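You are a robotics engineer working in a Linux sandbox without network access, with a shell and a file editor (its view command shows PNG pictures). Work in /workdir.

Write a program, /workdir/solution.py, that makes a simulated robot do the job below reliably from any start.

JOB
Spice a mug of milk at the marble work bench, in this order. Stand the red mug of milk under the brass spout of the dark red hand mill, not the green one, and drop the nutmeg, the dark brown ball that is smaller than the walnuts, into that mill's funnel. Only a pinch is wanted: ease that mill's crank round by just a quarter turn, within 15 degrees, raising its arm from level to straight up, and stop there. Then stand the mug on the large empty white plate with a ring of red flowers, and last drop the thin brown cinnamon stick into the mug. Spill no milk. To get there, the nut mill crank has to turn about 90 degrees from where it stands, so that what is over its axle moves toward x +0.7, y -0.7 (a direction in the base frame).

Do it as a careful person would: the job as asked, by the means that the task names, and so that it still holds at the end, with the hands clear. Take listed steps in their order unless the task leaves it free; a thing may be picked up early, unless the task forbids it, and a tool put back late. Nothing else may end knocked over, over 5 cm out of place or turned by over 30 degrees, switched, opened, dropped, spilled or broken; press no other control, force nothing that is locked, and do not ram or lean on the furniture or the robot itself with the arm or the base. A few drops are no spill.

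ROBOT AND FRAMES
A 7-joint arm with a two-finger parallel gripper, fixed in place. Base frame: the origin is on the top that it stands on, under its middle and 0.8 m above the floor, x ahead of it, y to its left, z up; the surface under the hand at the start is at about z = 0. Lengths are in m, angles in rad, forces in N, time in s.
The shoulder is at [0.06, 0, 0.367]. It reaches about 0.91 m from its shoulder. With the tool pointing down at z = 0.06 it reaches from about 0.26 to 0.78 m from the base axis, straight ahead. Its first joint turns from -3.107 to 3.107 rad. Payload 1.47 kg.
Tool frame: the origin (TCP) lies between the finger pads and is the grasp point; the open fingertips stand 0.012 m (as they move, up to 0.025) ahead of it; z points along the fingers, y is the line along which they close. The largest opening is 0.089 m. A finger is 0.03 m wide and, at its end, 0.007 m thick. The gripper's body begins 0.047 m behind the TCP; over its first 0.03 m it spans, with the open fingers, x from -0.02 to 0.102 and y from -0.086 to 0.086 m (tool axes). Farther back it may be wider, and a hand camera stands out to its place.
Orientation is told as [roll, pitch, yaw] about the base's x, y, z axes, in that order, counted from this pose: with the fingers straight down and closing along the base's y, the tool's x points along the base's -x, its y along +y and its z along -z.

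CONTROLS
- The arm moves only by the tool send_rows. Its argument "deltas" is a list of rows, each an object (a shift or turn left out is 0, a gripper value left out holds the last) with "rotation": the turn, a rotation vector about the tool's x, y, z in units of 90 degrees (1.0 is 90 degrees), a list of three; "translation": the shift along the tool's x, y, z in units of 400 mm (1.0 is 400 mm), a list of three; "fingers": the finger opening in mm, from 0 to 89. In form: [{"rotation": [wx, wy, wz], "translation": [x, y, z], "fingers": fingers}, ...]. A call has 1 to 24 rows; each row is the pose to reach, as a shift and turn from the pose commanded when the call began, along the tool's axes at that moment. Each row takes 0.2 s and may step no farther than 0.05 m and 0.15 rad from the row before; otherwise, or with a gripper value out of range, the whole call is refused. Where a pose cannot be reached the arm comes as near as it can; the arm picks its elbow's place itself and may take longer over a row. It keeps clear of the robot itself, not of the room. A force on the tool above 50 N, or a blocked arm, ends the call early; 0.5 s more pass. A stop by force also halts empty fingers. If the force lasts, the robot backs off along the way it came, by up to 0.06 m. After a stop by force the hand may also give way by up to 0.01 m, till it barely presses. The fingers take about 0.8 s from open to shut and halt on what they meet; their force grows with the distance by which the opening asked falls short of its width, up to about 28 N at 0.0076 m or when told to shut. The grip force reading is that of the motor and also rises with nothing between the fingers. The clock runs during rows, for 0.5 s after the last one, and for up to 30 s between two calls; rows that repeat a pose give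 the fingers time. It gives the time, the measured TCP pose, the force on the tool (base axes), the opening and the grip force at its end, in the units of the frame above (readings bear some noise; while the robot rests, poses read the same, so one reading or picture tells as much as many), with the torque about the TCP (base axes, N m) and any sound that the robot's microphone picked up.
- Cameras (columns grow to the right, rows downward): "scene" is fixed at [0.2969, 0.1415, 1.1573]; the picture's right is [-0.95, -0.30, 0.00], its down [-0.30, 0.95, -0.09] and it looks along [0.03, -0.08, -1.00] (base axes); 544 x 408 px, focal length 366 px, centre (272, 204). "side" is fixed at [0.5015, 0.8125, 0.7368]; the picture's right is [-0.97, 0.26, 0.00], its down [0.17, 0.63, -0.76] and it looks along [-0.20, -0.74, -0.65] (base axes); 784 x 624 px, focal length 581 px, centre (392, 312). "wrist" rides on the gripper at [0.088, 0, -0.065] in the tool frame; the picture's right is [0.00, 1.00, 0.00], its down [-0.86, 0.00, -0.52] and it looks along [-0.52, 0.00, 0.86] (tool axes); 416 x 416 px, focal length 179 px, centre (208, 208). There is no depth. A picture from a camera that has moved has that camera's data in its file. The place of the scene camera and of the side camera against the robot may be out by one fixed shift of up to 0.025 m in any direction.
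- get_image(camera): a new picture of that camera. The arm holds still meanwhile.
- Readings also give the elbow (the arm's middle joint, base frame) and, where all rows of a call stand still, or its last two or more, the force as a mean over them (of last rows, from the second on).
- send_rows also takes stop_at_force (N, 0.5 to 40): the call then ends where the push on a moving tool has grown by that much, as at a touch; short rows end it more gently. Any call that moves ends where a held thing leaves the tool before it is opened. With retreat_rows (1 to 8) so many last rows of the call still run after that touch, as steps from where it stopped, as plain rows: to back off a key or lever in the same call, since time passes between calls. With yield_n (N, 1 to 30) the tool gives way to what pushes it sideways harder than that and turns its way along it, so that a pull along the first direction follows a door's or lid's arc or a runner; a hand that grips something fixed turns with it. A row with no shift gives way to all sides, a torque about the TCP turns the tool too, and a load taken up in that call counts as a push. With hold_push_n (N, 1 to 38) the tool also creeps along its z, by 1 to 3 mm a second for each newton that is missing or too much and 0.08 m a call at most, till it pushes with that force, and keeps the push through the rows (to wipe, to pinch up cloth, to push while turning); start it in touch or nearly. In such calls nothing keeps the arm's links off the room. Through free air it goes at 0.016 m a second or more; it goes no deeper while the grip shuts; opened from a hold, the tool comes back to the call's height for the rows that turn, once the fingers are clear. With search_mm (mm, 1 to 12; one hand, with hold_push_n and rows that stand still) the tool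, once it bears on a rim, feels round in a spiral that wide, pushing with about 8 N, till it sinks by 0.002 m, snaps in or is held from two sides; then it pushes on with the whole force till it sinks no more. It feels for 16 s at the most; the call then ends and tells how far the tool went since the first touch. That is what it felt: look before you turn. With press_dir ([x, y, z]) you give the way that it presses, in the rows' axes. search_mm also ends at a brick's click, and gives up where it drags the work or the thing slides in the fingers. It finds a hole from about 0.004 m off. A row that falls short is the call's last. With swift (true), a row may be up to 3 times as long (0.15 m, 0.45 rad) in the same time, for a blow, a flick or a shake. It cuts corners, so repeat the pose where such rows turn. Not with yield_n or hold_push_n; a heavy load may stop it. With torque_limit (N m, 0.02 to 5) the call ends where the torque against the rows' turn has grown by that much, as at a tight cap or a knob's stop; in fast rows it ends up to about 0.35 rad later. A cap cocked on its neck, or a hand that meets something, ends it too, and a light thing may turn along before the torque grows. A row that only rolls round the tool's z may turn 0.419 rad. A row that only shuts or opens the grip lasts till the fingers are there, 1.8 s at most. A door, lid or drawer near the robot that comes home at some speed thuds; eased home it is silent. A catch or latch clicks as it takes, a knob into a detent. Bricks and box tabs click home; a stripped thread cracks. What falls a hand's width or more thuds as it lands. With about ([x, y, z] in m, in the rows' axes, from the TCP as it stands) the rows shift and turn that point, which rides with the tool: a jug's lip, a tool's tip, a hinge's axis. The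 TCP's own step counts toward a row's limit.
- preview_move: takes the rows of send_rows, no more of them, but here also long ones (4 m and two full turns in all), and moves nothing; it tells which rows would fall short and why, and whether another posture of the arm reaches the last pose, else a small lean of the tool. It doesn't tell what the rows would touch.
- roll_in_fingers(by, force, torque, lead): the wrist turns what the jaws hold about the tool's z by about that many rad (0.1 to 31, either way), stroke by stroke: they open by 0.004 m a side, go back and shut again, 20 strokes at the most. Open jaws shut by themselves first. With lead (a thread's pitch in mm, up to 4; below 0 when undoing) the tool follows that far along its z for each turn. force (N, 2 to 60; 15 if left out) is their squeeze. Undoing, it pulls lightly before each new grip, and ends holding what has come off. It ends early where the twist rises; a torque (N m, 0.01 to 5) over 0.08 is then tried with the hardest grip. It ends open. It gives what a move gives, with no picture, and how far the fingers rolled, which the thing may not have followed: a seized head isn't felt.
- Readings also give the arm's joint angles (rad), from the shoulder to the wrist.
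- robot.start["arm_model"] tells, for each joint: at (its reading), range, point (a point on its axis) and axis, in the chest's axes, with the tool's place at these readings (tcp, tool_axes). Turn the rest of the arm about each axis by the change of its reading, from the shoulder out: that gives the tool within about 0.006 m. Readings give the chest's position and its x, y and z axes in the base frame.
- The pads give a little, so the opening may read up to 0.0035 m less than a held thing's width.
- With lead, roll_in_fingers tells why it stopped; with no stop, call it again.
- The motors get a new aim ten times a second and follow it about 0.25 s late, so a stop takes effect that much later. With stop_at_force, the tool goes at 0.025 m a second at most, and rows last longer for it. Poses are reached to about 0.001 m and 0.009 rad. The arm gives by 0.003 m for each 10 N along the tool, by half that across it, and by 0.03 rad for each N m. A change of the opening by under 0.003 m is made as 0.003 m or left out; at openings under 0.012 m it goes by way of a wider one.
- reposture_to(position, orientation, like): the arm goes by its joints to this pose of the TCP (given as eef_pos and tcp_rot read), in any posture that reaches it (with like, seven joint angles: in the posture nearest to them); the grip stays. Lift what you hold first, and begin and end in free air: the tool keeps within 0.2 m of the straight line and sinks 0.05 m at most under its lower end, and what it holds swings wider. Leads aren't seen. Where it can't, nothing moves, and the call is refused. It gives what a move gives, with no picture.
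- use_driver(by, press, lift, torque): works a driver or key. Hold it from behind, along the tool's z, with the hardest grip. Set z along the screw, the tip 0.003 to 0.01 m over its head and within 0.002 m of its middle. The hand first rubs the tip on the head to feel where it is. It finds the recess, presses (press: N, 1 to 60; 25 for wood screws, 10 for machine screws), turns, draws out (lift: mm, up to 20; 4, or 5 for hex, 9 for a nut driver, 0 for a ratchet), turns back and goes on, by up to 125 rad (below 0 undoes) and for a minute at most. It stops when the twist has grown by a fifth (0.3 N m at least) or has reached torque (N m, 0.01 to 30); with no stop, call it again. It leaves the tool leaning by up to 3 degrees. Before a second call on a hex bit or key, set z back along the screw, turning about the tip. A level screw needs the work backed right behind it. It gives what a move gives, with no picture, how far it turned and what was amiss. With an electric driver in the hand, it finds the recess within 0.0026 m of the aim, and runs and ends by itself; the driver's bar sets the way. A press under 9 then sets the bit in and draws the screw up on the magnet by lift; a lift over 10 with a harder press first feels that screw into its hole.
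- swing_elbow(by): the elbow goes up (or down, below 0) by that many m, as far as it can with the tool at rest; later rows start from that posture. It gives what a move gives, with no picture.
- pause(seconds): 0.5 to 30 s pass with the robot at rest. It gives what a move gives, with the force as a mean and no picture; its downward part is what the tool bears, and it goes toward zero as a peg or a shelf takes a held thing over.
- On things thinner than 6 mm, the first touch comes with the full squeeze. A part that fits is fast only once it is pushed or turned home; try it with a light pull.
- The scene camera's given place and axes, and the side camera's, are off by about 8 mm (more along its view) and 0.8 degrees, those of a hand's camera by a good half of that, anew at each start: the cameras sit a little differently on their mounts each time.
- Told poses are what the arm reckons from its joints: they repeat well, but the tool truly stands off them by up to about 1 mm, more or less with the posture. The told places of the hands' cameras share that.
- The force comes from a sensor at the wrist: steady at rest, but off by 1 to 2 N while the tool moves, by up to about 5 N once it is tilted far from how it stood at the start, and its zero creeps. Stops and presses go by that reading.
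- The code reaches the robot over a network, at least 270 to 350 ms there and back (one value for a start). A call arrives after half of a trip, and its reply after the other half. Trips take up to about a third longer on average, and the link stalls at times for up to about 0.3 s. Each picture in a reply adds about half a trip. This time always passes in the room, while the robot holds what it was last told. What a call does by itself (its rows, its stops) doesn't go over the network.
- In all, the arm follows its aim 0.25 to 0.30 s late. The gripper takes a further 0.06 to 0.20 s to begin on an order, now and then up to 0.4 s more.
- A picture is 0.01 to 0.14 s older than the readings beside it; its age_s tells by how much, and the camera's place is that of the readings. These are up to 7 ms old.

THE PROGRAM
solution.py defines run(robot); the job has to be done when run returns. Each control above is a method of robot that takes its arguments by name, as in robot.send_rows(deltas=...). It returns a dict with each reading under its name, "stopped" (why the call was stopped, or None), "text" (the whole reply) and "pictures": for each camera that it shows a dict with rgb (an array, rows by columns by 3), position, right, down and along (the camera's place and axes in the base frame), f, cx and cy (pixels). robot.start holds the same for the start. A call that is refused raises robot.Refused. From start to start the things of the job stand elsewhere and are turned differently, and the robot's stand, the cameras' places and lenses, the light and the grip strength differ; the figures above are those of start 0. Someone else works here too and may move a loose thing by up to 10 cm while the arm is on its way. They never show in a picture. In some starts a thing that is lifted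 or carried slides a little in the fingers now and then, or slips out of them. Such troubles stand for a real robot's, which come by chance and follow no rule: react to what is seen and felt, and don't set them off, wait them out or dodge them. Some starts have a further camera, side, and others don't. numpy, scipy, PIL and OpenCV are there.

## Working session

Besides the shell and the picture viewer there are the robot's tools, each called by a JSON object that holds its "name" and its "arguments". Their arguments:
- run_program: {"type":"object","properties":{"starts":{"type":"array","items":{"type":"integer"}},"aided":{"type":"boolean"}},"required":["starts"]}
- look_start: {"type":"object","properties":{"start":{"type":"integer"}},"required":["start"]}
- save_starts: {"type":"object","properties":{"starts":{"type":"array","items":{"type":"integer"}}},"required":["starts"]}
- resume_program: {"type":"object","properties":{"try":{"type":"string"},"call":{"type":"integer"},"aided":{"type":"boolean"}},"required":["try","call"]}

Start 0 reads:
t: 0.0
eef_pos: [0.3435, -0.3103, 0.4866]
tcp_rot: [0.002, -0.002, -0.002]
ft_force: [0.0, 0.0, 0.0]
moment: [0.0, 0.0, 0.0]
width: 0.0888
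grasp_force: 0.0
joint angles: [-0.693, -0.18, -0.122, 1.773, -0.019, 1.546, 2.33]
elbow: [0.0551, -0.0039, 0.6649]
chest position: [0.0, 0.0001, 0.367]
chest axes: [[1.0, 0.0002, 0.0], [-0.0002, 1.0, 0.0], [0.0, 0.0, 1.0]]
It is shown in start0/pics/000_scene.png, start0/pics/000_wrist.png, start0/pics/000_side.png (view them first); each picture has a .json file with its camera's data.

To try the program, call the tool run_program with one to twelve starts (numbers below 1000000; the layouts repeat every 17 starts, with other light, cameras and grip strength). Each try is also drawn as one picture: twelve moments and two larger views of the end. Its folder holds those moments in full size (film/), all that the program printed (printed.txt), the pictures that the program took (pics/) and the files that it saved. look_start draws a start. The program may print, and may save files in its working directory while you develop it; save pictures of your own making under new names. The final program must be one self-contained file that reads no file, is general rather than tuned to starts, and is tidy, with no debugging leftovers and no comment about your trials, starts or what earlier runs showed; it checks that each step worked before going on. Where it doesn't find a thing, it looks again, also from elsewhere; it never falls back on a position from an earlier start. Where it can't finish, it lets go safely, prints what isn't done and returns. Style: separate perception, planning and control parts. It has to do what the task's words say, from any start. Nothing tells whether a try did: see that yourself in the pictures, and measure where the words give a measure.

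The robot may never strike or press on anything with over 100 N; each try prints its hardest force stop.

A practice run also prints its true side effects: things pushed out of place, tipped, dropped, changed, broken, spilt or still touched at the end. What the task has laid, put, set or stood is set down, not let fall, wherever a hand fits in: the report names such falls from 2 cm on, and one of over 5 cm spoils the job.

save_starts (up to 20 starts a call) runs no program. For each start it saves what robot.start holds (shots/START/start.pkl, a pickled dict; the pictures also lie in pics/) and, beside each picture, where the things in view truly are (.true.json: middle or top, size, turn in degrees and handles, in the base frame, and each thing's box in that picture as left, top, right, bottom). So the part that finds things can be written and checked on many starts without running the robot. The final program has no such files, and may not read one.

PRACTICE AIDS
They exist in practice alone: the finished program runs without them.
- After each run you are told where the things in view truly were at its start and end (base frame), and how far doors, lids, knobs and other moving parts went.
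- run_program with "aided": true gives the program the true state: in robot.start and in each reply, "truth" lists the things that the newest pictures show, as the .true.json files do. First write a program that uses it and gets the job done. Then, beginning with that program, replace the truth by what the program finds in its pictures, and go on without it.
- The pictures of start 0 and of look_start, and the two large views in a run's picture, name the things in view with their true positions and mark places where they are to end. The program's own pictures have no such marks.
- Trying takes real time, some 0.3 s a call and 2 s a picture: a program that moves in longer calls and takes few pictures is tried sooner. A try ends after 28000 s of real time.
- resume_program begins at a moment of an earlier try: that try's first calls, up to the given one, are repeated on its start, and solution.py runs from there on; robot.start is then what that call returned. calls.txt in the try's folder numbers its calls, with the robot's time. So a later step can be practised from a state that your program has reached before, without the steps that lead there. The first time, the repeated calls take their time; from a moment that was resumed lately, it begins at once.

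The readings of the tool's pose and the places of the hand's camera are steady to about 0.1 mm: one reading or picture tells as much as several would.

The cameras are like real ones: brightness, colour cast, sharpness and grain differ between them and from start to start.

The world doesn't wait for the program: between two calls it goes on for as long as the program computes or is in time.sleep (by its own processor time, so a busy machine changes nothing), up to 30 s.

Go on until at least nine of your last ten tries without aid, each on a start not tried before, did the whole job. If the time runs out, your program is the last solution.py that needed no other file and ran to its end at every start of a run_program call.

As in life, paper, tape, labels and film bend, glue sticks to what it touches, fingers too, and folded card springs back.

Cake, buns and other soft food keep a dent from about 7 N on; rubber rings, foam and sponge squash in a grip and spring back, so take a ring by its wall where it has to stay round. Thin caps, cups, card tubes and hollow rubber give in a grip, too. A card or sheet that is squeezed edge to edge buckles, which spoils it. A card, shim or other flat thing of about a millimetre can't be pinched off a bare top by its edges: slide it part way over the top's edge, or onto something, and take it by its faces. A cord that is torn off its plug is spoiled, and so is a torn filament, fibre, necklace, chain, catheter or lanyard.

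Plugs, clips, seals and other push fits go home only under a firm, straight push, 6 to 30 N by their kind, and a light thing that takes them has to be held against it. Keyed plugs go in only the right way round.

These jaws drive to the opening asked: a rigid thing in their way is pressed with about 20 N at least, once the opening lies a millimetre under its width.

```bash
cd /workdir; ls -laR . | head -50; cat start0/pics/*.json; nproc; free -g; python3 -c "import numpy, scipy, cv2, PIL, sys; print(sys.version, numpy.__version__, scipy.__version__, cv2.__version__, PIL.__version__)"; pip list 2>/dev/null
```

```text
.:
total 16
drwxr-xr-x  4 agent agent 4096 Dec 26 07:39 .
drwxr-xr-x 22 root  root  4096 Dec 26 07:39 ..
drwxr-xr-x  2 agent agent 4096 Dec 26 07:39 pics
drwxr-xr-x  3 agent agent 4096 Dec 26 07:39 start0

./pics:
total 8
drwxr-xr-x 2 agent agent 4096 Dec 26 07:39 .
drwxr-xr-x 4 agent agent 4096 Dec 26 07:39 ..

./start0:
total 12
drwxr-xr-x 3 agent agent 4096 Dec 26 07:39 .
drwxr-xr-x 4 agent agent 4096 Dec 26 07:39 ..
drwxr-xr-x 2 agent agent 4096 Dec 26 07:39 pics

./start0/pics:
total 1328
drwxr-xr-x 2 agent agent   4096 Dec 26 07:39 .
drwxr-xr-x 3 agent agent   4096 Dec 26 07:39 ..
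-rw-r--r-- 1 agent agent    199 Jan  1  1970 000_scene.json
-rw-r--r-- 1 agent agent 388486 Jan  1  1970 000_scene.png
-rw-r--r-- 1 agent agent    197 Jan  1  1970 000_side.json
-rw-r--r-- 1 agent agent 700737 Jan  1  1970 000_side.png
-rw-r--r-- 1 agent agent    195 Jan  1  1970 000_wrist.json
-rw-r--r-- 1 agent agent 243312 Jan  1  1970 000_wrist.png
{"position": [0.2969, 0.1415, 1.1573], "right": [-0.9532, -0.3022, 0.0], "down": [-0.3011, 0.9497, -0.0865], "along": [0.0261, -0.0824, -0.9963], "f": 365.7, "cx": 272.0, "cy": 204.0, "age_s": 0.034}{"position": [0.5015, 0.8125, 0.7368], "right": [-0.9666, 0.2564, 0.0], "down": [0.166, 0.6257, -0.7622], "along": [-0.1954, -0.7367, -0.6473], "f": 581.3, "cx": 392.0, "cy": 312.0, "age_s": 0.023}{"position": [0.256, -0.3108, 0.5516], "right": [0.0003, 1.0, 0.0004], "down": [0.8554, -0.0005, 0.5181], "along": [0.5181, 0.0002, -0.8554], "f": 179.0, "cx": 208.0, "cy": 208.0, "age_s": 0.048}2
               total        used        free      shared  buff/cache   available
Mem:               3           0           3           0           0           3
Swap:              0           0           0
3.13.15 (main, Aug  5 2026, 12:25:43) [GCC 15.3.0] 2.3.5 1.16.1 4.12.0 12.3.0
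```

View /workdir/start0/pics/000_scene.png

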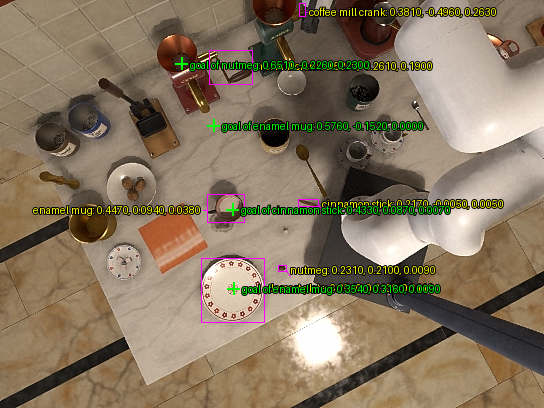

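View /workdir/start0/pics/000_side.png

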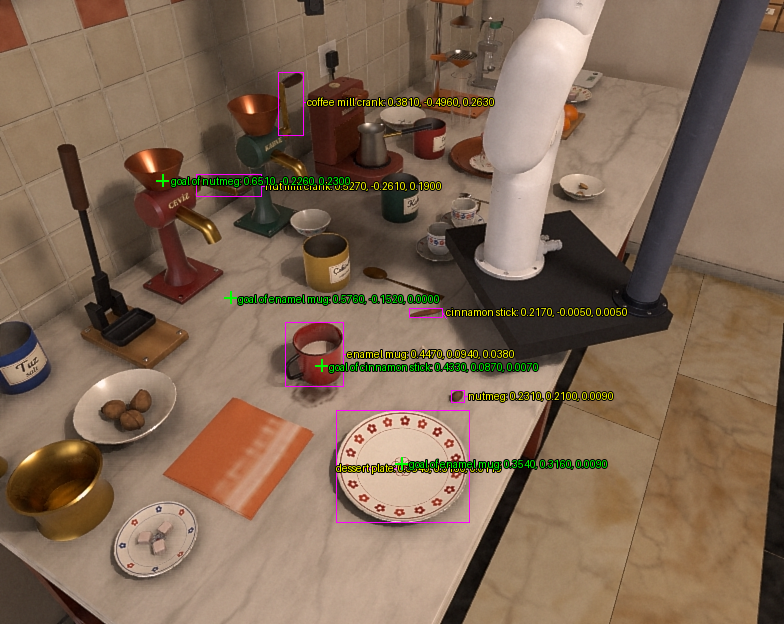

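View /workdir/start0/pics/000_wrist.png

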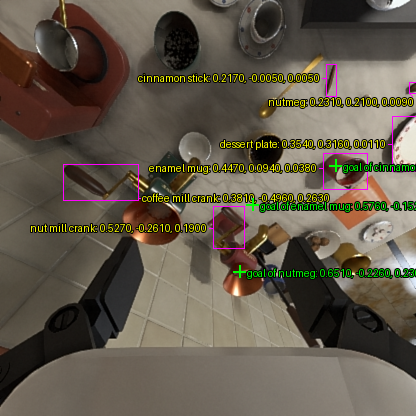

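{"name": "save_starts", "arguments": {"starts": [0,1,2,3,4,5,6,7,8,9,10,11,12,13,14,15,16]}}

```text
shots/0: start.pkl, pics/000_scene.true.json, pics/000_wrist.true.json, pics/000_side.true.json
shots/1: start.pkl, pics/000_scene.true.json, pics/000_wrist.true.json, pics/000_side.true.json
shots/2: start.pkl, pics/000_scene.true.json, pics/000_wrist.true.json, pics/000_side.true.json
shots/3: start.pkl, pics/000_scene.true.json, pics/000_wrist.true.json, pics/000_side.true.json
shots/4: start.pkl, pics/000_scene.true.json, pics/000_wrist.true.json, pics/000_side.true.json
shots/5: start.pkl, pics/000_scene.true.json, pics/000_wrist.true.json, pics/000_side.true.json
shots/6: start.pkl, pics/000_scene.true.json, pics/000_wrist.true.json, pics/000_side.true.json
shots/7: start.pkl, pics/000_scene.true.json, pics/000_wrist.true.json, pics/000_side.true.json
shots/8: start.pkl, pics/000_scene.true.json, pics/000_wrist.true.json, pics/000_side.true.json
shots/9: start.pkl, pics/000_scene.true.json, pics/000_wrist.true.json, pics/000_side.true.json
shots/10: start.pkl, pics/000_scene.true.json, pics/000_wrist.true.json, pics/000_side.true.json
shots/11: start.pkl, pics/000_scene.true.json, pics/000_wrist.true.json, pics/000_side.true.json
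shots/12: start.pkl, pics/000_scene.true.json, pics/000_wrist.true.json, pics/000_side.true.json
shots/13: start.pkl, pics/000_scene.true.json, pics/000_wrist.true.json, pics/000_side.true.json
shots/14: start.pkl, pics/000_scene.true.json, pics/000_wrist.true.json, pics/000_side.true.json
shots/15: start.pkl, pics/000_scene.true.json, pics/000_wrist.true.json, pics/000_side.true.json
shots/16: start.pkl, pics/000_scene.true.json, pics/000_wrist.true.json, pics/000_side.true.json
```

```bash
cd /workdir; ls -R shots/0; cat shots/0/pics/000_scene.true.json; echo; cat shots/0/pics/000_side.true.json; echo; python3 -c "
import pickle
d=pickle.load(open('shots/0/start.pkl','rb'))
for k,v in d.items():
    if k=='pictures':
        for c,p in v.items(): print(c,{a:(b if a!='rgb' else b.shape) for a,b in p.items()})
    else: print(k,v)
"
```

```text
shots/0:
pics
start.pkl

shots/0/pics:
000_scene.json
000_scene.png
000_scene.true.json
000_side.json
000_side.png
000_side.true.json
000_wrist.json
000_wrist.png
000_wrist.true.json
{"time_s": 0.0, "things": [{"name": "enamel mug", "centre": [0.447, 0.094, 0.038], "size": [0.11, 0.08, 0.075], "yaw": 28.0, "tilt": 0, "foot_top_z": [0.0, 0.075], "box": [207, 194, 244, 222]}, {"name": "spot under the nut mill spout", "top": [0.576, -0.152, 0.0], "size": [0.1, 0.1], "yaw": -135.0}, {"name": "nutmeg", "centre": [0.231, 0.21, 0.009], "size": [0.024, 0.018, 0.018], "yaw": -155.0, "tilt": 15, "foot_top_z": [-0.003, 0.02], "box": [278, 265, 286, 271]}, {"name": "nut mill hopper", "top": [0.651, -0.226, 0.23], "size": [0.05, 0.05], "yaw": -135.0}, {"name": "nut mill crank", "centre": [0.527, -0.261, 0.19], "handles": [[0.497, -0.259, 0.19]], "moves": "turns", "axis": [0.71, 0.71, 0.0], "pivot": [0.598, -0.279, 0.19], "now": -0.0, "shut_open":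 [0.0, 360.0], "box": [209, 50, 252, 84]}, {"name": "dessert plate", "centre": [0.354, 0.316, 0.011], "size": [0.19, 0.181, 0.022], "yaw": -169.0, "tilt": 0, "foot_top_z": [0.0, 0.022], "box": [201, 258, 264, 322]}, {"name": "cinnamon stick", "centre": [0.217, -0.005, 0.005], "size": [0.07, 0.011, 0.011], "yaw": 2.0, "tilt": 30, "foot_top_z": [-0.003, 0.013], "box": [298, 199, 318, 206]}, {"name": "coffee mill crank", "centre": [0.381, -0.496, 0.263], "handles": [[0.366, -0.51, 0.29]], "moves": "turns", "axis": [0.71, 0.71, 0.0], "pivot": [0.407, -0.47, 0.19], "now": 90.0, "shut_open": [0.0, 360.0], "box": [299, 3, 305, 16]}]}
{"time_s": 0.0, "things": [{"name": "enamel mug", "centre": [0.447, 0.094, 0.038], "size": [0.11, 0.08, 0.075], "yaw": 28.0, "tilt": 0, "foot_top_z": [0.0, 0.075], "box": [285, 322, 343, 386]}, {"name": "spot under the nut mill spout", "top": [0.576, -0.152, 0.0], "size": [0.1, 0.1], "yaw": -135.0}, {"name": "nutmeg", "centre": [0.231, 0.21, 0.009], "size": [0.024, 0.018, 0.018], "yaw": -155.0, "tilt": 15, "foot_top_z": [-0.003, 0.02], "box": [451, 390, 464, 402]}, {"name": "nut mill hopper", "top": [0.651, -0.226, 0.23], "size": [0.05, 0.05], "yaw": -135.0}, {"name": "nut mill crank", "centre": [0.527, -0.261, 0.19], "handles": [[0.497, -0.259, 0.19]], "moves": "turns", "axis": [0.71, 0.71, 0.0], "pivot": [0.598, -0.279, 0.19], "now": -0.0, "shut_open": [0.0, 360.0], "box": [196, 174, 261, 196]}, {"name": "dessert plate", "centre": [0.354, 0.316, 0.011], "size": [0.19, 0.181, 0.022], "yaw": -169.0, "tilt": 0, "foot_top_z": [0.0, 0.022], "box": [336, 410, 469, 522]}, {"name": "cinnamon stick", "centre": [0.217, -0.005, 0.005], "size": [0.07, 0.011, 0.011], "yaw": 2.0, "tilt": 30, "foot_top_z": [-0.003, 0.013], "box": [409, 308, 442, 317]}, {"name":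 "coffee mill crank", "centre": [0.381, -0.496, 0.263], "handles": [[0.366, -0.51, 0.29]], "moves": "turns", "axis": [0.71, 0.71, 0.0], "pivot": [0.407, -0.47, 0.19], "now": 90.0, "shut_open": [0.0, 360.0], "box": [278, 72, 303, 135]}]}
stopped None
text t: 0.0
eef_pos: [0.3435, -0.3103, 0.4866]
tcp_rot: [0.002, -0.002, -0.002]
ft_force: [0.0, 0.0, 0.0]
moment: [0.0, 0.0, 0.0]
width: 0.0888
grasp_force: 0.0
joint angles: [-0.693, -0.18, -0.122, 1.773, -0.019, 1.546, 2.33]
elbow: [0.0551, -0.0039, 0.6649]
chest position: [0.0, 0.0001, 0.367]
chest axes: [[1.0, 0.0002, 0.0], [-0.0002, 1.0, 0.0], [0.0, 0.0, 1.0]]
t 0.0
eef_pos [0.3435, -0.3103, 0.4866]
tcp_rot [0.002, -0.002, -0.002]
ft_force [0.0, 0.0, 0.0]
moment [0.0, 0.0, 0.0]
width 0.0888
grasp_force 0.0
joint angles [-0.693, -0.18, -0.122, 1.773, -0.019, 1.546, 2.33]
elbow [0.0551, -0.0039, 0.6649]
chest position [0.0, 0.0001, 0.367]
chest axes [[1.0, 0.0002, 0.0], [-0.0002, 1.0, 0.0], [0.0, 0.0, 1.0]]
scene {'position': array([0.2969, 0.1415, 1.1573]), 'right': array([-0.9532, -0.3022,  0.    ]), 'down': array([-0.3011,  0.9497, -0.0865]), 'along': array([ 0.0261, -0.0824, -0.9963]), 'f': 365.7, 'cx': 272.0, 'cy': 204.0, 'age_s': 0.034, 'rgb': (408, 544, 3)}
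wrist {'position': array([ 0.256 , -0.3108,  0.5516]), 'right': array([3.e-04, 1.e+00, 4.e-04]), 'down': array([ 8.554e-01, -5.000e-04,  5.181e-01]), 'along': array([ 5.181e-01,  2.000e-04, -8.554e-01]), 'f': 179.0, 'cx': 208.0, 'cy': 208.0, 'age_s': 0.048, 'rgb': (416, 416, 3)}
side {'position': array([0.5015, 0.8125, 0.7368]), 'right': array([-0.9666,  0.2564,  0.    ]), 'down': array([ 0.166 ,  0.6257, -0.7622]), 'along': array([-0.1954, -0.7367, -0.6473]), 'f': 581.3, 'cx': 392.0, 'cy': 312.0, 'age_s': 0.023, 'rgb': (624, 784, 3)}
arm_model {'at': [-0.69377, -0.17942, -0.12165, 1.77413, -0.01955, 1.54566, 2.33019], 'range': [[-3.05433, 3.05433], [-2.02458, 2.05949], [-3.05433, 3.05433], [-0.05236, 3.15905], [-3.05433, 3.05433], [-1.65806, 3.10669], [-3.05433, 3.05433]], 'point': [[0.06, 0.0, 0.0], [0.06, 0.0, 0.0], [0.0198, 0.0334, 0.2883], [0.0551, -0.0043, 0.2976], [0.2906, -0.2555, 0.3665], [0.2906, -0.2555, 0.3665], [0.343, -0.3106, 0.2695]], 'axis': [[0.0, 0.0, 1.0], [0.6394, 0.7689, 0.0], [-0.1372, 0.1141, 0.9839], [0.7265, 0.6868, 0.0217], [0.6871, -0.7261, -0.0251], [0.7263, 0.6873, 0.0021], [0.0015, 0.0015, -1.0]], 'slides': [False, False, False, False, False, False, False], 'tcp': [0.3432, -0.3103, 0.1197], 'tool_axes': [[-1.0, 0.0016, -0.0015], [0.0016, 1.0, 0.0015], [0.0015, 0.0015, -1.0]]}
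```

```bash
cd /workdir; cat > /tmp/summ.py <<'E'
import json,pickle,numpy as np
for s in range(17):
    d=pickle.load(open(f'shots/{s}/start.pkl','rb'))
    print('==',s,d['eef_pos'],d['tcp_rot'],d['joint angles'],list(d['pictures']))
    for c,p in d['pictures'].items(): print('   ',c,p['position'],p['along'],p['f'],p['rgb'].shape)
    T={}
    for c in d['pictures']:
        for t in json.load(open(f'shots/{s}/pics/000_{c}.true.json'))['things']:
            T.setdefault(t['name'],t)
    for n,t in T.items():
        print('     ',{k:v for k,v in t.items() if k not in('box','moves','shut_open')})
E
python3 /tmp/summ.py | cut -c1-220 | sed "s/'//g" > /tmp/summ.txt; head -c 29000 /tmp/summ.txt
```

```text
== 0 [0.3435, -0.3103, 0.4866] [0.002, -0.002, -0.002] [-0.693, -0.18, -0.122, 1.773, -0.019, 1.546, 2.33] [scene, wrist, side]
    scene [0.2969 0.1415 1.1573] [ 0.0261 -0.0824 -0.9963] 365.7 (408, 544, 3)
    wrist [ 0.256  -0.3108  0.5516] [ 5.181e-01  2.000e-04 -8.554e-01] 179.0 (416, 416, 3)
    side [0.5015 0.8125 0.7368] [-0.1954 -0.7367 -0.6473] 581.3 (624, 784, 3)
      {name: enamel mug, centre: [0.447, 0.094, 0.038], size: [0.11, 0.08, 0.075], yaw: 28.0, tilt: 0, foot_top_z: [0.0, 0.075]}
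      {name: spot under the nut mill spout, top: [0.576, -0.152, 0.0], size: [0.1, 0.1], yaw: -135.0}
      {name: nutmeg, centre: [0.231, 0.21, 0.009], size: [0.024, 0.018, 0.018], yaw: -155.0, tilt: 15, foot_top_z: [-0.003, 0.02]}
      {name: nut mill hopper, top: [0.651, -0.226, 0.23], size: [0.05, 0.05], yaw: -135.0}
      {name: nut mill crank, centre: [0.527, -0.261, 0.19], handles: [[0.497, -0.259, 0.19]], axis: [0.71, 0.71, 0.0], pivot: [0.598, -0.279, 0.19], now: -0.0}
      {name: dessert plate, centre: [0.354, 0.316, 0.011], size: [0.19, 0.181, 0.022], yaw: -169.0, tilt: 0, foot_top_z: [0.0, 0.022]}
      {name: cinnamon stick, centre: [0.217, -0.005, 0.005], size: [0.07, 0.011, 0.011], yaw: 2.0, tilt: 30, foot_top_z: [-0.003, 0.013]}
      {name: coffee mill crank, centre: [0.381, -0.496, 0.263], handles: [[0.366, -0.51, 0.29]], axis: [0.71, 0.71, 0.0], pivot: [0.407, -0.47, 0.19], now: 90.0}
== 1 [0.4313, 0.2658, 0.5289] [0.0, 0.0, -0.002] [0.52, -0.014, 0.099, 1.473, 0.002, 1.681, -2.52] [scene, wrist, side]
    scene [ 0.2129 -0.2034  1.1596] [ 0.2162  0.1661 -0.9621] 559.0 (408, 544, 3)
    wrist [0.3448 0.2651 0.595 ] [ 0.5161 -0.     -0.8565] 179.0 (416, 416, 3)
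    side [0.9387 0.3519 0.9693] [-0.5716 -0.3213 -0.755 ] 729.7 (624, 784, 3)
      {name: enamel mug, centre: [0.411, 0.142, 0.038], size: [0.11, 0.08, 0.075], yaw: -153.0, tilt: 0, foot_top_z: [0.0, 0.075]}
      {name: spot under the nut mill spout, top: [0.576, -0.152, 0.0], size: [0.1, 0.1], yaw: -135.0}
      {name: nutmeg, centre: [0.385, -0.028, 0.009], size: [0.024, 0.018, 0.018], yaw: 130.0, tilt: 15, foot_top_z: [-0.003, 0.02]}
      {name: nut mill hopper, top: [0.651, -0.226, 0.23], size: [0.05, 0.05], yaw: -135.0}
      {name: nut mill crank, centre: [0.527, -0.261, 0.19], handles: [[0.497, -0.26, 0.19]], axis: [0.71, 0.71, 0.0], pivot: [0.598, -0.279, 0.19], now: -0.0}
      {name: dessert plate, centre: [0.346, 0.35, 0.011], size: [0.19, 0.181, 0.022], yaw: 74.0, tilt: 0, foot_top_z: [0.0, 0.022]}
      {name: cinnamon stick, centre: [0.418, 0.023, 0.005], size: [0.07, 0.011, 0.011], yaw: -114.0, tilt: 30, foot_top_z: [-0.003, 0.013]}
== 2 [0.3076, -0.0905, 0.5057] [0.0, 0.0, 0.002] [-1.384, -0.876, 0.517, 2.075, 0.405, 1.85, 2.222] [scene, wrist, side]
    scene [-0.1431 -0.2828  1.2833] [ 0.0486  0.1975 -0.9791] 432.8 (408, 544, 3)
    wrist [ 0.2205 -0.0906  0.5715] [ 5.165e-01  8.000e-04 -8.563e-01] 179.0 (416, 416, 3)
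    side [-0.4112 -0.7175  0.9169] [ 0.3595  0.64   -0.6791] 565.6 (624, 784, 3)
      {name: enamel mug, centre: [-0.207, 0.028, 0.038], size: [0.11, 0.08, 0.075], yaw: 34.0, tilt: 0, foot_top_z: [0.0, 0.075]}
      {name: spot under the nut mill spout, top: [0.315, -0.1, 0.0], size: [0.1, 0.1], yaw: -90.0}
      {name: nutmeg, centre: [-0.18, -0.229, 0.009], size: [0.024, 0.018, 0.018], yaw: 131.0, tilt: 15, foot_top_z: [-0.003, 0.02]}
      {name: nut mill hopper, top: [0.42, -0.1, 0.23], size: [0.05, 0.05], yaw: -90.0}
      {name: nut mill crank, centre: [0.357, -0.212, 0.19], handles: [[0.335, -0.232, 0.19]], axis: [0.0, 1.0, 0.0], pivot: [0.42, -0.175, 0.19], now: -0.0}
      {name: dessert plate, centre: [-0.193, 0.293, 0.011], size: [0.19, 0.181, 0.022], yaw: -68.0, tilt: 0, foot_top_z: [0.0, 0.022]}
      {name: cinnamon stick, centre: [-0.177, -0.412, 0.005], size: [0.07, 0.011, 0.011], yaw: 147.0, tilt: 30, foot_top_z: [-0.003, 0.013]}
      {name: tea glass, centre: [0.434, -0.178, 0.712], size: [0.06, 0.06, 0.085], yaw: -13.0, tilt: 0, foot_top_z: [0.67, 0.755]}
      {name: nutcracker lever, centre: [0.401, 0.07, 0.235], handles: [[0.38, 0.07, 0.333]], axis: [0.0, -1.0, 0.0], pivot: [0.44, 0.07, 0.059], now: -75.0}
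== 3 [0.4403, 0.1084, 0.5118] [-0.002, -0.002, 0.0] [1.564, -0.506, -0.915, 1.742, -0.4, 1.714, -2.487] [scene, wrist, side]
    scene [ 0.1789 -0.0789  1.1544] [ 0.2132  0.1255 -0.9689] 525.9 (408, 544, 3)
    wrist [0.3531 0.1079 0.5777] [ 5.180e-01  3.000e-04 -8.554e-01] 179.0 (416, 416, 3)
    side [0.8376 0.4605 0.9529] [-0.4539 -0.4294 -0.7808] 706.7 (624, 784, 3)
      {name: enamel mug, centre: [0.439, 0.144, 0.038], size: [0.11, 0.08, 0.075], yaw: -129.0, tilt: 0, foot_top_z: [0.0, 0.075]}
      {name: spot under the nut mill spout, top: [0.576, -0.152, 0.0], size: [0.1, 0.1], yaw: -135.0}
      {name: nutmeg, centre: [0.541, 0.114, 0.009], size: [0.024, 0.018, 0.018], yaw: 7.0, tilt: 15, foot_top_z: [-0.003, 0.02]}
      {name: nut mill hopper, top: [0.651, -0.226, 0.23], size: [0.05, 0.05], yaw: -135.0}
      {name: nut mill crank, centre: [0.527, -0.261, 0.19], handles: [[0.497, -0.259, 0.19]], axis: [0.71, 0.71, 0.0], pivot: [0.598, -0.279, 0.19], now: -0.0}
      {name: dessert plate, centre: [0.375, 0.339, 0.011], size: [0.19, 0.181, 0.022], yaw: 149.0, tilt: 0, foot_top_z: [0.0, 0.022]}
      {name: cinnamon stick, centre: [0.196, 0.077, 0.005], size: [0.07, 0.011, 0.011], yaw: -110.0, tilt: 30, foot_top_z: [-0.003, 0.013]}
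== 4 [0.4166, -0.2834, 0.5378] [0.0, -0.002, 0.0] [-0.674, -0.007, 0.002, 1.438, 0.0, 1.709, 2.47] [scene, wrist, side]
    scene [0.3642 0.194  1.3139] [ 0.0502 -0.0806 -0.9955] 404.9 (408, 544, 3)
    wrist [ 0.3293 -0.2838  0.6042] [ 5.184e-01  4.000e-04 -8.552e-01] 179.0 (416, 416, 3)
    side [0.9383 0.8556 0.8498] [-0.4515 -0.6174 -0.6442] 531.7 (624, 784, 3)
      {name: enamel mug, centre: [0.261, 0.238, 0.038], size: [0.11, 0.08, 0.075], yaw: -179.0, tilt: 0, foot_top_z: [0.0, 0.075]}
      {name: spot under the nut mill spout, top: [0.612, -0.117, 0.0], size: [0.1, 0.1], yaw: -135.0}
      {name: nutmeg, centre: [0.195, 0.026, 0.009], size: [0.024, 0.018, 0.018], yaw: 103.0, tilt: 15, foot_top_z: [-0.003, 0.02]}
      {name: nut mill hopper, top: [0.686, -0.191, 0.23], size: [0.05, 0.05], yaw: -135.0}
      {name: nut mill crank, centre: [0.563, -0.226, 0.19], handles: [[0.532, -0.224, 0.19]], axis: [0.71, 0.71, 0.0], pivot: [0.633, -0.244, 0.19], now: -0.0}
      {name: dessert plate, centre: [0.51, 0.542, 0.011], size: [0.19, 0.181, 0.022], yaw: -153.0, tilt: 0, foot_top_z: [0.0, 0.022]}
      {name: cinnamon stick, centre: [0.357, 0.12, 0.005], size: [0.07, 0.011, 0.011], yaw: 43.0, tilt: 30, foot_top_z: [-0.003, 0.013]}
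      {name: coffee mill crank, centre: [0.417, -0.46, 0.263], handles: [[0.402, -0.475, 0.29]], axis: [0.71, 0.71, 0.0], pivot: [0.442, -0.435, 0.19], now: 90.0}
      {name: tea glass, centre: [0.769, -0.129, 0.712], size: [0.06, 0.06, 0.085], yaw: -58.0, tilt: 0, foot_top_z: [0.67, 0.755]}
== 5 [0.4204, 0.0763, 0.5083] [0.0, -0.002, 0.0] [1.532, -0.661, -0.841, 1.824, -0.489, 1.772, -2.436] [scene, wrist, side]
    scene [0.7646 0.3035 1.1784] [-0.3437 -0.2069 -0.916 ] 465.4 (408, 544, 3)
    wrist [0.3345 0.0765 0.5742] [ 5.178e-01  7.000e-04 -8.555e-01] 179.0 (416, 416, 3)
    side [0.1635 0.8106 0.9123] [ 0.2019 -0.6252 -0.7539] 547.1 (624, 784, 3)
      {name: enamel mug, centre: [0.317, -0.027, 0.038], size: [0.11, 0.08, 0.075], yaw: 82.0, tilt: 0, foot_top_z: [0.0, 0.075]}
      {name: spot under the nut mill spout, top: [0.576, -0.152, 0.0], size: [0.1, 0.1], yaw: -135.0}
      {name: nutmeg, centre: [0.356, 0.176, 0.009], size: [0.024, 0.018, 0.018], yaw: 112.0, tilt: 15, foot_top_z: [-0.003, 0.02]}
      {name: nut mill hopper, top: [0.651, -0.226, 0.23], size: [0.05, 0.05], yaw: -135.0}
      {name: nut mill crank, centre: [0.527, -0.261, 0.19], handles: [[0.497, -0.259, 0.19]], axis: [0.71, 0.71, 0.0], pivot: [0.598, -0.279, 0.19], now: -0.0}
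      {name: dessert plate, centre: [0.473, 0.489, 0.011], size: [0.19, 0.181, 0.022], yaw: -58.0, tilt: 0, foot_top_z: [0.0, 0.022]}
      {name: cinnamon stick, centre: [0.201, 0.224, 0.005], size: [0.07, 0.011, 0.011], yaw: 166.0, tilt: 30, foot_top_z: [-0.003, 0.013]}
== 6 [0.3461, -0.3074, 0.5233] [0.0, 0.0, 0.0] [-0.574, -0.152, -0.218, 1.637, -0.033, 1.653, 2.349] [scene, wrist, side]
    scene [ 0.6001 -0.1948  1.0961] [-0.2305  0.1914 -0.954 ] 542.3 (408, 544, 3)
    wrist [ 0.2604 -0.3074  0.5861] [ 0.517  -0.0011 -0.856 ] 179.0 (416, 416, 3)
    side [-0.3054 -0.8704  0.8718] [ 0.4973  0.6599 -0.5632] 857.2 (624, 784, 3)
      {name: enamel mug, centre: [0.401, -0.092, 0.038], size: [0.11, 0.08, 0.075], yaw: -124.0, tilt: 0, foot_top_z: [0.0, 0.075]}
      {name: spot under the nut mill spout, top: [0.576, 0.082, 0.0], size: [0.1, 0.1], yaw: -45.0}
      {name: nutmeg, centre: [0.421, -0.381, 0.009], size: [0.024, 0.018, 0.018], yaw: 119.0, tilt: 15, foot_top_z: [-0.003, 0.02]}
      {name: nut mill hopper, top: [0.65, 0.156, 0.23], size: [0.05, 0.05], yaw: -45.0}
      {name: nut mill crank, centre: [0.685, 0.033, 0.19], handles: [[0.684, 0.002, 0.19]], axis: [-0.71, 0.71, 0.0], pivot: [0.704, 0.103, 0.19], now: -0.0}
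      {name: dessert plate, centre: [0.165, -0.175, 0.011], size: [0.19, 0.181, 0.022], yaw: 51.0, tilt: 0, foot_top_z: [0.0, 0.022]}
      {name: cinnamon stick, centre: [0.31, -0.329, 0.005], size: [0.07, 0.011, 0.011], yaw: -117.0, tilt: 30, foot_top_z: [-0.003, 0.013]}
== 7 [0.3352, 0.2314, 0.5914] [0.0, 0.0, 0.0] [0.735, -0.248, -0.028, 1.522, -0.007, 1.869, -2.436] [scene, wrist, side]
    scene [0.4383 0.2468 1.1544] [-0.0808 -0.2249 -0.971 ] 491.0 (408, 544, 3)
    wrist [0.2491 0.2323 0.6577] [ 5.174e-01  6.000e-04 -8.558e-01] 179.0 (416, 416, 3)
    side [-0.0736 -0.406   0.9719] [ 0.4936  0.3776 -0.7834] 857.2 (624, 784, 3)
      {name: enamel mug, centre: [0.432, 0.078, 0.038], size: [0.11, 0.08, 0.075], yaw: 140.0, tilt: 0, foot_top_z: [0.0, 0.075]}
      {name: spot under the nut mill spout, top: [0.576, -0.152, 0.0], size: [0.1, 0.1], yaw: -135.0}
      {name: nutmeg, centre: [0.261, -0.043, 0.009], size: [0.024, 0.018, 0.018], yaw: -73.0, tilt: 15, foot_top_z: [-0.003, 0.02]}
      {name: nut mill hopper, top: [0.651, -0.226, 0.23], size: [0.05, 0.05], yaw: -135.0}
      {name: nut mill crank, centre: [0.527, -0.261, 0.19], handles: [[0.497, -0.259, 0.19]], axis: [0.71, 0.71, 0.0], pivot: [0.598, -0.279, 0.19], now: -0.0}
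      {name: dessert plate, centre: [0.308, 0.252, 0.011], size: [0.19, 0.181, 0.022], yaw: -142.0, tilt: 0, foot_top_z: [0.0, 0.022]}
      {name: cinnamon stick, centre: [0.29, 0.03, 0.005], size: [0.07, 0.011, 0.011], yaw: -111.0, tilt: 30, foot_top_z: [-0.003, 0.013]}
== 8 [0.3336, -0.1347, 0.5337] [0.0, 0.0, 0.0] [-0.682, -0.515, 0.143, 1.915, 0.072, 1.737, 2.595] [scene, wrist, side]
    scene [0.3366 0.0969 1.2594] [ 0.1067  0.0256 -0.994 ] 484.8 (408, 544, 3)
    wrist [ 0.2475 -0.1358  0.5997] [ 5.172e-01 -2.000e-04 -8.558e-01] 179.0 (416, 416, 3)
    side [0.8596 0.5114 1.0549] [-0.4134 -0.4017 -0.8172] 623.1 (624, 784, 3)
      {name: enamel mug, centre: [0.484, 0.083, 0.038], size: [0.11, 0.08, 0.075], yaw: -90.0, tilt: 0, foot_top_z: [0.0, 0.075]}
      {name: spot under the nut mill spout, top: [0.576, -0.152, 0.0], size: [0.1, 0.1], yaw: -135.0}
      {name: nutmeg, centre: [0.319, 0.258, 0.009], size: [0.024, 0.018, 0.018], yaw: 111.0, tilt: 15, foot_top_z: [-0.003, 0.02]}
      {name: nut mill hopper, top: [0.651, -0.226, 0.23], size: [0.05, 0.05], yaw: -135.0}
      {name: nut mill crank, centre: [0.527, -0.261, 0.19], handles: [[0.497, -0.259, 0.19]], axis: [0.71, 0.71, 0.0], pivot: [0.598, -0.279, 0.19], now: -0.0}
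      {name: dessert plate, centre: [0.443, 0.424, 0.011], size: [0.19, 0.181, 0.022], yaw: 101.0, tilt: 0, foot_top_z: [0.0, 0.022]}
      {name: cinnamon stick, centre: [0.277, 0.212, 0.005], size: [0.07, 0.011, 0.011], yaw: -107.0, tilt: 30, foot_top_z: [-0.003, 0.013]}
      {name: tea glass, centre: [0.668, -0.225, 0.712], size: [0.06, 0.06, 0.085], yaw: -80.0, tilt: 0, foot_top_z: [0.67, 0.755]}
== 9 [0.2944, 0.1265, 0.5086] [-0.002, 0.002, 0.0] [1.026, -0.709, -0.3, 2.082, -0.197, 1.744, -2.379] [scene, wrist, side]
    scene [0.2688 0.1629 1.2432] [ 0.1639 -0.0194 -0.9863] 508.7 (408, 544, 3)
    wrist [0.2085 0.1278 0.5747] [ 0.5173  0.     -0.8558] 179.0 (416, 416, 3)
    side [0.6692 0.7496 1.0352] [-0.1863 -0.5017 -0.8447] 526.6 (624, 784, 3)
      {name: enamel mug, centre: [0.375, 0.188, 0.038], size: [0.11, 0.08, 0.075], yaw: -140.0, tilt: 0, foot_top_z: [0.0, 0.075]}
      {name: spot under the nut mill spout, top: [0.612, -0.117, 0.0], size: [0.1, 0.1], yaw: -135.0}
      {name: nutmeg, centre: [0.357, -0.027, 0.009], size: [0.024, 0.018, 0.018], yaw: -35.0, tilt: 15, foot_top_z: [-0.003, 0.02]}
      {name: nut mill hopper, top: [0.686, -0.191, 0.23], size: [0.05, 0.05], yaw: -135.0}
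      {name: nut mill crank, centre: [0.563, -0.226, 0.19], handles: [[0.532, -0.224, 0.19]], axis: [0.71, 0.71, 0.0], pivot: [0.633, -0.244, 0.19], now: -0.0}
      {name: dessert plate, centre: [0.518, 0.497, 0.011], size: [0.19, 0.181, 0.022], yaw: 97.0, tilt: 0, foot_top_z: [0.0, 0.022]}
      {name: cinnamon stick, centre: [0.213, 0.195, 0.005], size: [0.07, 0.011, 0.011], yaw: 14.0, tilt: 30, foot_top_z: [-0.003, 0.013]}
== 10 [0.3895, -0.0398, 0.574] [0.0, 0.002, 0.003] [-1.754, -0.834, 0.75, 1.618, 0.627, 2.107, 2.299] [scene, wrist, side]
    scene [0.7065 0.0706 1.1606] [-0.3799 -0.0615 -0.923 ] 560.5 (408, 544, 3)
    wrist [ 0.3026 -0.0404  0.6403] [ 0.5158  0.0038 -0.8567] 179.0 (416, 416, 3)
    side [0.5703 0.9329 1.1761] [-0.1554 -0.6326 -0.7588] 804.7 (624, 784, 3)
      {name: enamel mug, centre: [0.459, 0.028, 0.038], size: [0.11, 0.08, 0.075], yaw: -102.0, tilt: 0, foot_top_z: [0.0, 0.075]}
      {name: spot under the nut mill spout, top: [0.541, -0.187, 0.0], size: [0.1, 0.1], yaw: -135.0}
      {name: nutmeg, centre: [0.331, -0.021, 0.009], size: [0.024, 0.018, 0.018], yaw: -111.0, tilt: 15, foot_top_z: [-0.003, 0.02]}
      {name: nut mill hopper, top: [0.615, -0.262, 0.23], size: [0.05, 0.05], yaw: -135.0}
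      {name: nut mill crank, centre: [0.492, -0.296, 0.19], handles: [[0.462, -0.295, 0.19]], axis: [0.71, 0.71, 0.0], pivot: [0.562, -0.315, 0.19], now: -0.0}
      {name: dessert plate, centre: [0.401, 0.333, 0.011], size: [0.19, 0.181, 0.022], yaw: 139.0, tilt: 0, foot_top_z: [0.0, 0.022]}
      {name: cinnamon stick, centre: [0.278, 0.119, 0.005], size: [0.07, 0.011, 0.011], yaw: -148.0, tilt: 30, foot_top_z: [-0.003, 0.013]}
== 11 [0.3416, -0.167, 0.4956] [0.0, -0.002, 0.0] [-0.714, -0.483, 0.124, 2.009, 0.058, 1.613, 2.541] [scene, wrist, side]
    scene [0.1904 0.2336 1.2183] [ 0.3063 -0.102  -0.9465] 475.2 (408, 544, 3)
    wrist [ 0.2552 -0.1678  0.5616] [ 0.5182 -0.0013 -0.8553] 179.0 (416, 416, 3)
    side [1.0281 0.4086 1.0798] [-0.528  -0.2412 -0.8143] 694.4 (624, 784, 3)
      {name: enamel mug, centre: [0.436, 0.1, 0.038], size: [0.11, 0.08, 0.075], yaw: -91.0, tilt: 0, foot_top_z: [0.0, 0.075]}
      {name: spot under the nut mill spout, top: [0.612, -0.117, 0.0], size: [0.1, 0.1], yaw: -135.0}
      {name: nutmeg, centre: [0.293, -0.023, 0.009], size: [0.024, 0.018, 0.018], yaw: -57.0, tilt: 15, foot_top_z: [-0.003, 0.02]}
      {name: nut mill hopper, top: [0.686, -0.191, 0.23], size: [0.05, 0.05], yaw: -135.0}
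      {name: nut mill crank, centre: [0.563, -0.226, 0.19], handles: [[0.532, -0.224, 0.19]], axis: [0.71, 0.71, 0.0], pivot: [0.633, -0.244, 0.19], now: -0.0}
      {name: dessert plate, centre: [0.583, 0.564, 0.011], size: [0.19, 0.181, 0.022], yaw: 132.0, tilt: 0, foot_top_z: [0.0, 0.022]}
      {name: cinnamon stick, centre: [0.353, 0.239, 0.005], size: [0.07, 0.011, 0.011], yaw: -15.0, tilt: 30, foot_top_z: [-0.003, 0.013]}
      {name: coffee mill crank, centre: [0.417, -0.46, 0.263], handles: [[0.402, -0.475, 0.29]], axis: [0.71, 0.71, 0.0], pivot: [0.442, -0.435, 0.19], now: 90.0}
== 12 [0.3848, -0.099, 0.5186] [0.0, 0.002, 0.0] [-1.707, -0.81, 0.773, 1.845, 0.56, 1.888, 2.22] [scene, wrist, side]
    scene [-0.2005  0.8122  0.6274] [ 0.5901 -0.6504 -0.4783] 477.8 (408, 544, 3)
    wrist [ 0.2973 -0.0989  0.5849] [ 0.5155 -0.001  -0.8569] 179.0 (416, 416, 3)
    side [ 0.0819 -0.5728  0.9153] [ 0.4019  0.6017 -0.6902] 857.2 (624, 784, 3)
      {name: enamel mug, centre: [0.324, 0.236, 0.038], size: [0.11, 0.08, 0.075], yaw: -46.0, tilt: 0, foot_top_z: [0.0, 0.075]}
      {name: spot under the nut mill spout, top: [0.541, -0.117, 0.0], size: [0.1, 0.1], yaw: -135.0}
      {name: nutmeg, centre: [0.27, 0.078, 0.009], size: [0.024, 0.018, 0.018], yaw: -138.0, tilt: 15, foot_top_z: [-0.003, 0.02]}
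      {name: nut mill hopper, top: [0.615, -0.191, 0.23], size: [0.05, 0.05], yaw: -135.0}
      {name: nut mill crank, centre: [0.492, -0.226, 0.19], handles: [[0.462, -0.224, 0.19]], axis: [0.71, 0.71, 0.0], pivot: [0.562, -0.244, 0.19], now: -0.0}
      {name: dessert plate, centre: [0.413, 0.465, 0.011], size: [0.19, 0.181, 0.022], yaw: 115.0, tilt: 0, foot_top_z: [0.0, 0.022]}
      {name: cinnamon stick, centre: [0.362, 0.151, 0.005], size: [0.07, 0.011, 0.011], yaw: 38.0, tilt: 30, foot_top_z: [-0.003, 0.013]}
      {name: tea glass, centre: [0.57, -0.256, 0.712], size: [0.06, 0.06, 0.085], yaw: -58.0, tilt: 0, foot_top_z: [0.67, 0.755]}
      {name: nutcracker lever, centre: [0.722, -0.057, 0.235], handles: [[0.707, -0.042, 0.333]], axis: [-0.71, -0.71, 0.0], pivot: [0.75, -0.085, 0.059], now: -75.0}
      {name: coffee mill crank, centre: [0.346, -0.46, 0.263], handles: [[0.331, -0.475, 0.29]], axis: [0.71, 0.71, 0.0], pivot: [0.371, -0.435, 0.19], now: 90.0}
== 13 [0.3468, -0.1622, 0.5382] [0.0, 0.0, 0.0] [-0.679, -0.429, 0.112, 1.841, 0.047, 1.726, 2.573] [scene, wrist, side]
    scene [0.3434 0.1464 1.2626] [ 8.000e-04 -6.610e-02 -9.978e-01] 362.6 (408, 544, 3)
    wrist [ 0.2603 -0.163   0.604 ] [ 5.189e-01  8.000e-04 -8.548e-01] 179.0 (416, 416, 3)
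    side [1.0809 0.4079 0.9593] [-0.6459 -0.2934 -0.7048] 717.1 (624, 784, 3)
      {name: enamel mug, centre: [0.444, 0.028, 0.038], size: [0.11, 0.08, 0.075], yaw: -160.0, tilt: 0, foot_top_z: [0.0, 0.075]}
      {name: spot under the nut mill spout, top: [0.541, -0.187, 0.0], size: [0.1, 0.1], yaw: -135.0}
      {name: nutmeg, centre: [0.285, -0.126, 0.009], size: [0.024, 0.018, 0.018], yaw: 1.0, tilt: 15, foot_top_z: [-0.003, 0.02]}
      {name: nut mill hopper, top: [0.615, -0.262, 0.23], size: [0.05, 0.05], yaw: -135.0}
      {name: nut mill crank, centre: [0.492, -0.296, 0.19], handles: [[0.462, -0.295, 0.19]], axis: [0.71, 0.71, 0.0], pivot: [0.562, -0.315, 0.19], now: -0.0}
      {name: dessert plate, centre: [0.49, 0.472, 0.011], size: [0.19, 0.181, 0.022], yaw: -123.0, tilt: 0, foot_top_z: [0.0, 0.022]}
      {name: cinnamon stick, centre: [0.279, 0.025, 0.005], size: [0.07, 0.011, 0.011], yaw: -83.0, tilt: 30, foot_top_z: [-0.003, 0.013]}
      {name: tea glass, centre: [0.698, -0.2, 0.712], size: [0.06, 0.06, 0.085], yaw: -58.0, tilt: 0, foot_top_z: [0.67, 0.755]}
== 14 [0.418, -0.1973, 0.5672] [0.0, 0.0, 0.0] [-0.719, -0.129, 0.188, 1.478, 0.026, 1.789, 2.615] [scene, wrist, side]
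    scene [0.4155 0.236  1.2895] [-0.0807 -0.0943 -0.9923] 385.0 (408, 544, 3)
    wrist [ 0.3312 -0.1979  0.6332] [ 5.164e-01  1.000e-04 -8.564e-01] 179.0 (416, 416, 3)
    side [0.9606 0.8465 1.275 ] [-0.3936 -0.5065 -0.7672] 760.4 (624, 784, 3)
      {name: enamel mug, centre: [0.28, 0.264, 0.038], size: [0.11, 0.08, 0.075], yaw: 47.0, tilt: 0, foot_top_z: [0.0, 0.075]}
      {name: spot under the nut mill spout, top: [0.541, -0.187, 0.0], size: [0.1, 0.1], yaw: -135.0}
      {name: nutmeg, centre: [0.397, 0.028, 0.009], size: [0.024, 0.018, 0.018], yaw: -76.0, tilt: 15, foot_top_z: [-0.003, 0.02]}
      {name: nut mill hopper, top: [0.615, -0.262, 0.23], size: [0.05, 0.05], yaw: -135.0}
      {name: nut mill crank, centre: [0.492, -0.296, 0.19], handles: [[0.462, -0.295, 0.19]], axis: [0.71, 0.71, 0.0], pivot: [0.562, -0.315, 0.19], now: -0.0}
      {name: dessert plate, centre: [0.446, 0.47, 0.011], size: [0.19, 0.181, 0.022], yaw: -123.0, tilt: 0, foot_top_z: [0.0, 0.022]}
      {name: cinnamon stick, centre: [0.291, 0.043, 0.005], size: [0.07, 0.011, 0.011], yaw: -80.0, tilt: 30, foot_top_z: [-0.003, 0.013]}
      {name: tea glass, centre: [0.632, -0.26, 0.712], size: [0.06, 0.06, 0.085], yaw: -80.0, tilt: 0, foot_top_z: [0.67, 0.755]}
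== 15 [0.3141, 0.3, 0.4976] [0.0, 0.0, 0.0] [0.646, -0.265, 0.182, 1.82, 0.049, 1.583, -2.32] [scene, wrist, side]
    scene [ 0.277  -0.227   1.1445] [ 0.136   0.2566 -0.9569] 477.3 (408, 544, 3)
    wrist [0.2273 0.3002 0.564 ] [ 0.5163  0.0009 -0.8564] 179.0 (416, 416, 3)
    side [0.9095 0.4257 0.9574] [-0.5163 -0.3787 -0.7681] 731.1 (624, 784, 3)
      {name: enamel mug, centre: [0.349, 0.146, 0.038], size: [0.11, 0.08, 0.075], yaw: 35.0, tilt: 0, foot_top_z: [0.0, 0.075]}
      {name: spot under the nut mill spout, top: [0.576, -0.152, 0.0], size: [0.1, 0.1], yaw: -135.0}
      {name: nutmeg, centre: [0.272, 0.042, 0.009], size: [0.024, 0.018, 0.018], yaw: -55.0, tilt: 15, foot_top_z: [-0.003, 0.02]}
      {name: nut mill hopper, top: [0.651, -0.226, 0.23], size: [0.05, 0.05], yaw: -135.0}
      {name: nut mill crank, centre: [0.527, -0.261, 0.19], handles: [[0.497, -0.259, 0.19]], axis: [0.71, 0.71, 0.0], pivot: [0.598, -0.279, 0.19], now: -0.0}
      {name: dessert plate, centre: [0.398, 0.393, 0.011], size: [0.19, 0.181, 0.022], yaw: 143.0, tilt: 0, foot_top_z: [0.0, 0.022]}
      {name: cinnamon stick, centre: [0.282, 0.215, 0.005], size: [0.07, 0.011, 0.011], yaw: -155.0, tilt: 30, foot_top_z: [-0.003, 0.013]}
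== 16 [0.385, -0.1068, 0.553] [0.0, 0.0, 0.0] [-0.703, -0.384, 0.272, 1.745, 0.103, 1.768, 2.71] [scene, wrist, side]
    scene [ 0.2585 -0.0409  1.202 ] [ 0.0099 -0.1697 -0.9854] 365.4 (408, 544, 3)
    wrist [ 0.2994 -0.1075  0.619 ] [ 0.516   0.0012 -0.8566] 179.0 (416, 416, 3)
    side [ 1.0227 -0.0187  0.8645] [-0.6774 -0.1633 -0.7172] 633.0 (624, 784, 3)
      {name: enamel mug, centre: [0.289, 0.017, 0.038], size: [0.11, 0.08, 0.075], yaw: 167.0, tilt: 0, foot_top_z: [0.0, 0.075]}
      {name: spot under the nut mill spout, top: [0.3, -0.515, 0.0], size: [0.1, 0.1], yaw: 180.0}
      {name: nutmeg, centre: [0.296, -0.097, 0.009], size: [0.024, 0.018, 0.018], yaw: -23.0, tilt: 15, foot_top_z: [-0.003, 0.02]}
      {name: nut mill hopper, top: [0.3, -0.62, 0.23], size: [0.05, 0.05], yaw: 180.0}
      {name: nut mill crank, centre: [0.188, -0.558, 0.19], handles: [[0.168, -0.535, 0.19]], axis: [1.0, 0.0, 0.0], pivot: [0.225, -0.62, 0.19], now: -0.0}
      {name: dessert plate, centre: [0.52, -0.022, 0.011], size: [0.19, 0.181, 0.022], yaw: 23.0, tilt: 0, foot_top_z: [0.0, 0.022]}
      {name: cinnamon stick, centre: [0.178, -0.106, 0.005], size: [0.07, 0.011, 0.011], yaw: -53.0, tilt: 30, foot_top_z: [-0.003, 0.013]}
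```

```bash
cd /workdir; mkdir -p v; python3 -c "
import cv2,numpy as np
ims=[cv2.imread(f'shots/{s}/pics/000_scene.png') for s in range(17)]
print([i.shape for i in ims])
for k in range(0,17,6):
    L=[cv2.resize(i,(640,480)) for i in ims[k:k+6]]
    while len(L)<6: L.append(np.zeros_like(L[0]))
    cv2.imwrite(f'v/scene{k}.png',np.vstack([np.hstack(L[:3]),np.hstack(L[3:])]))
"
```

```text
[(408, 544, 3), (408, 544, 3), (408, 544, 3), (408, 544, 3), (408, 544, 3), (408, 544, 3), (408, 544, 3), (408, 544, 3), (408, 544, 3), (408, 544, 3), (408, 544, 3), (408, 544, 3), (408, 544, 3), (408, 544, 3), (408, 544, 3), (408, 544, 3), (408, 544, 3)]
```

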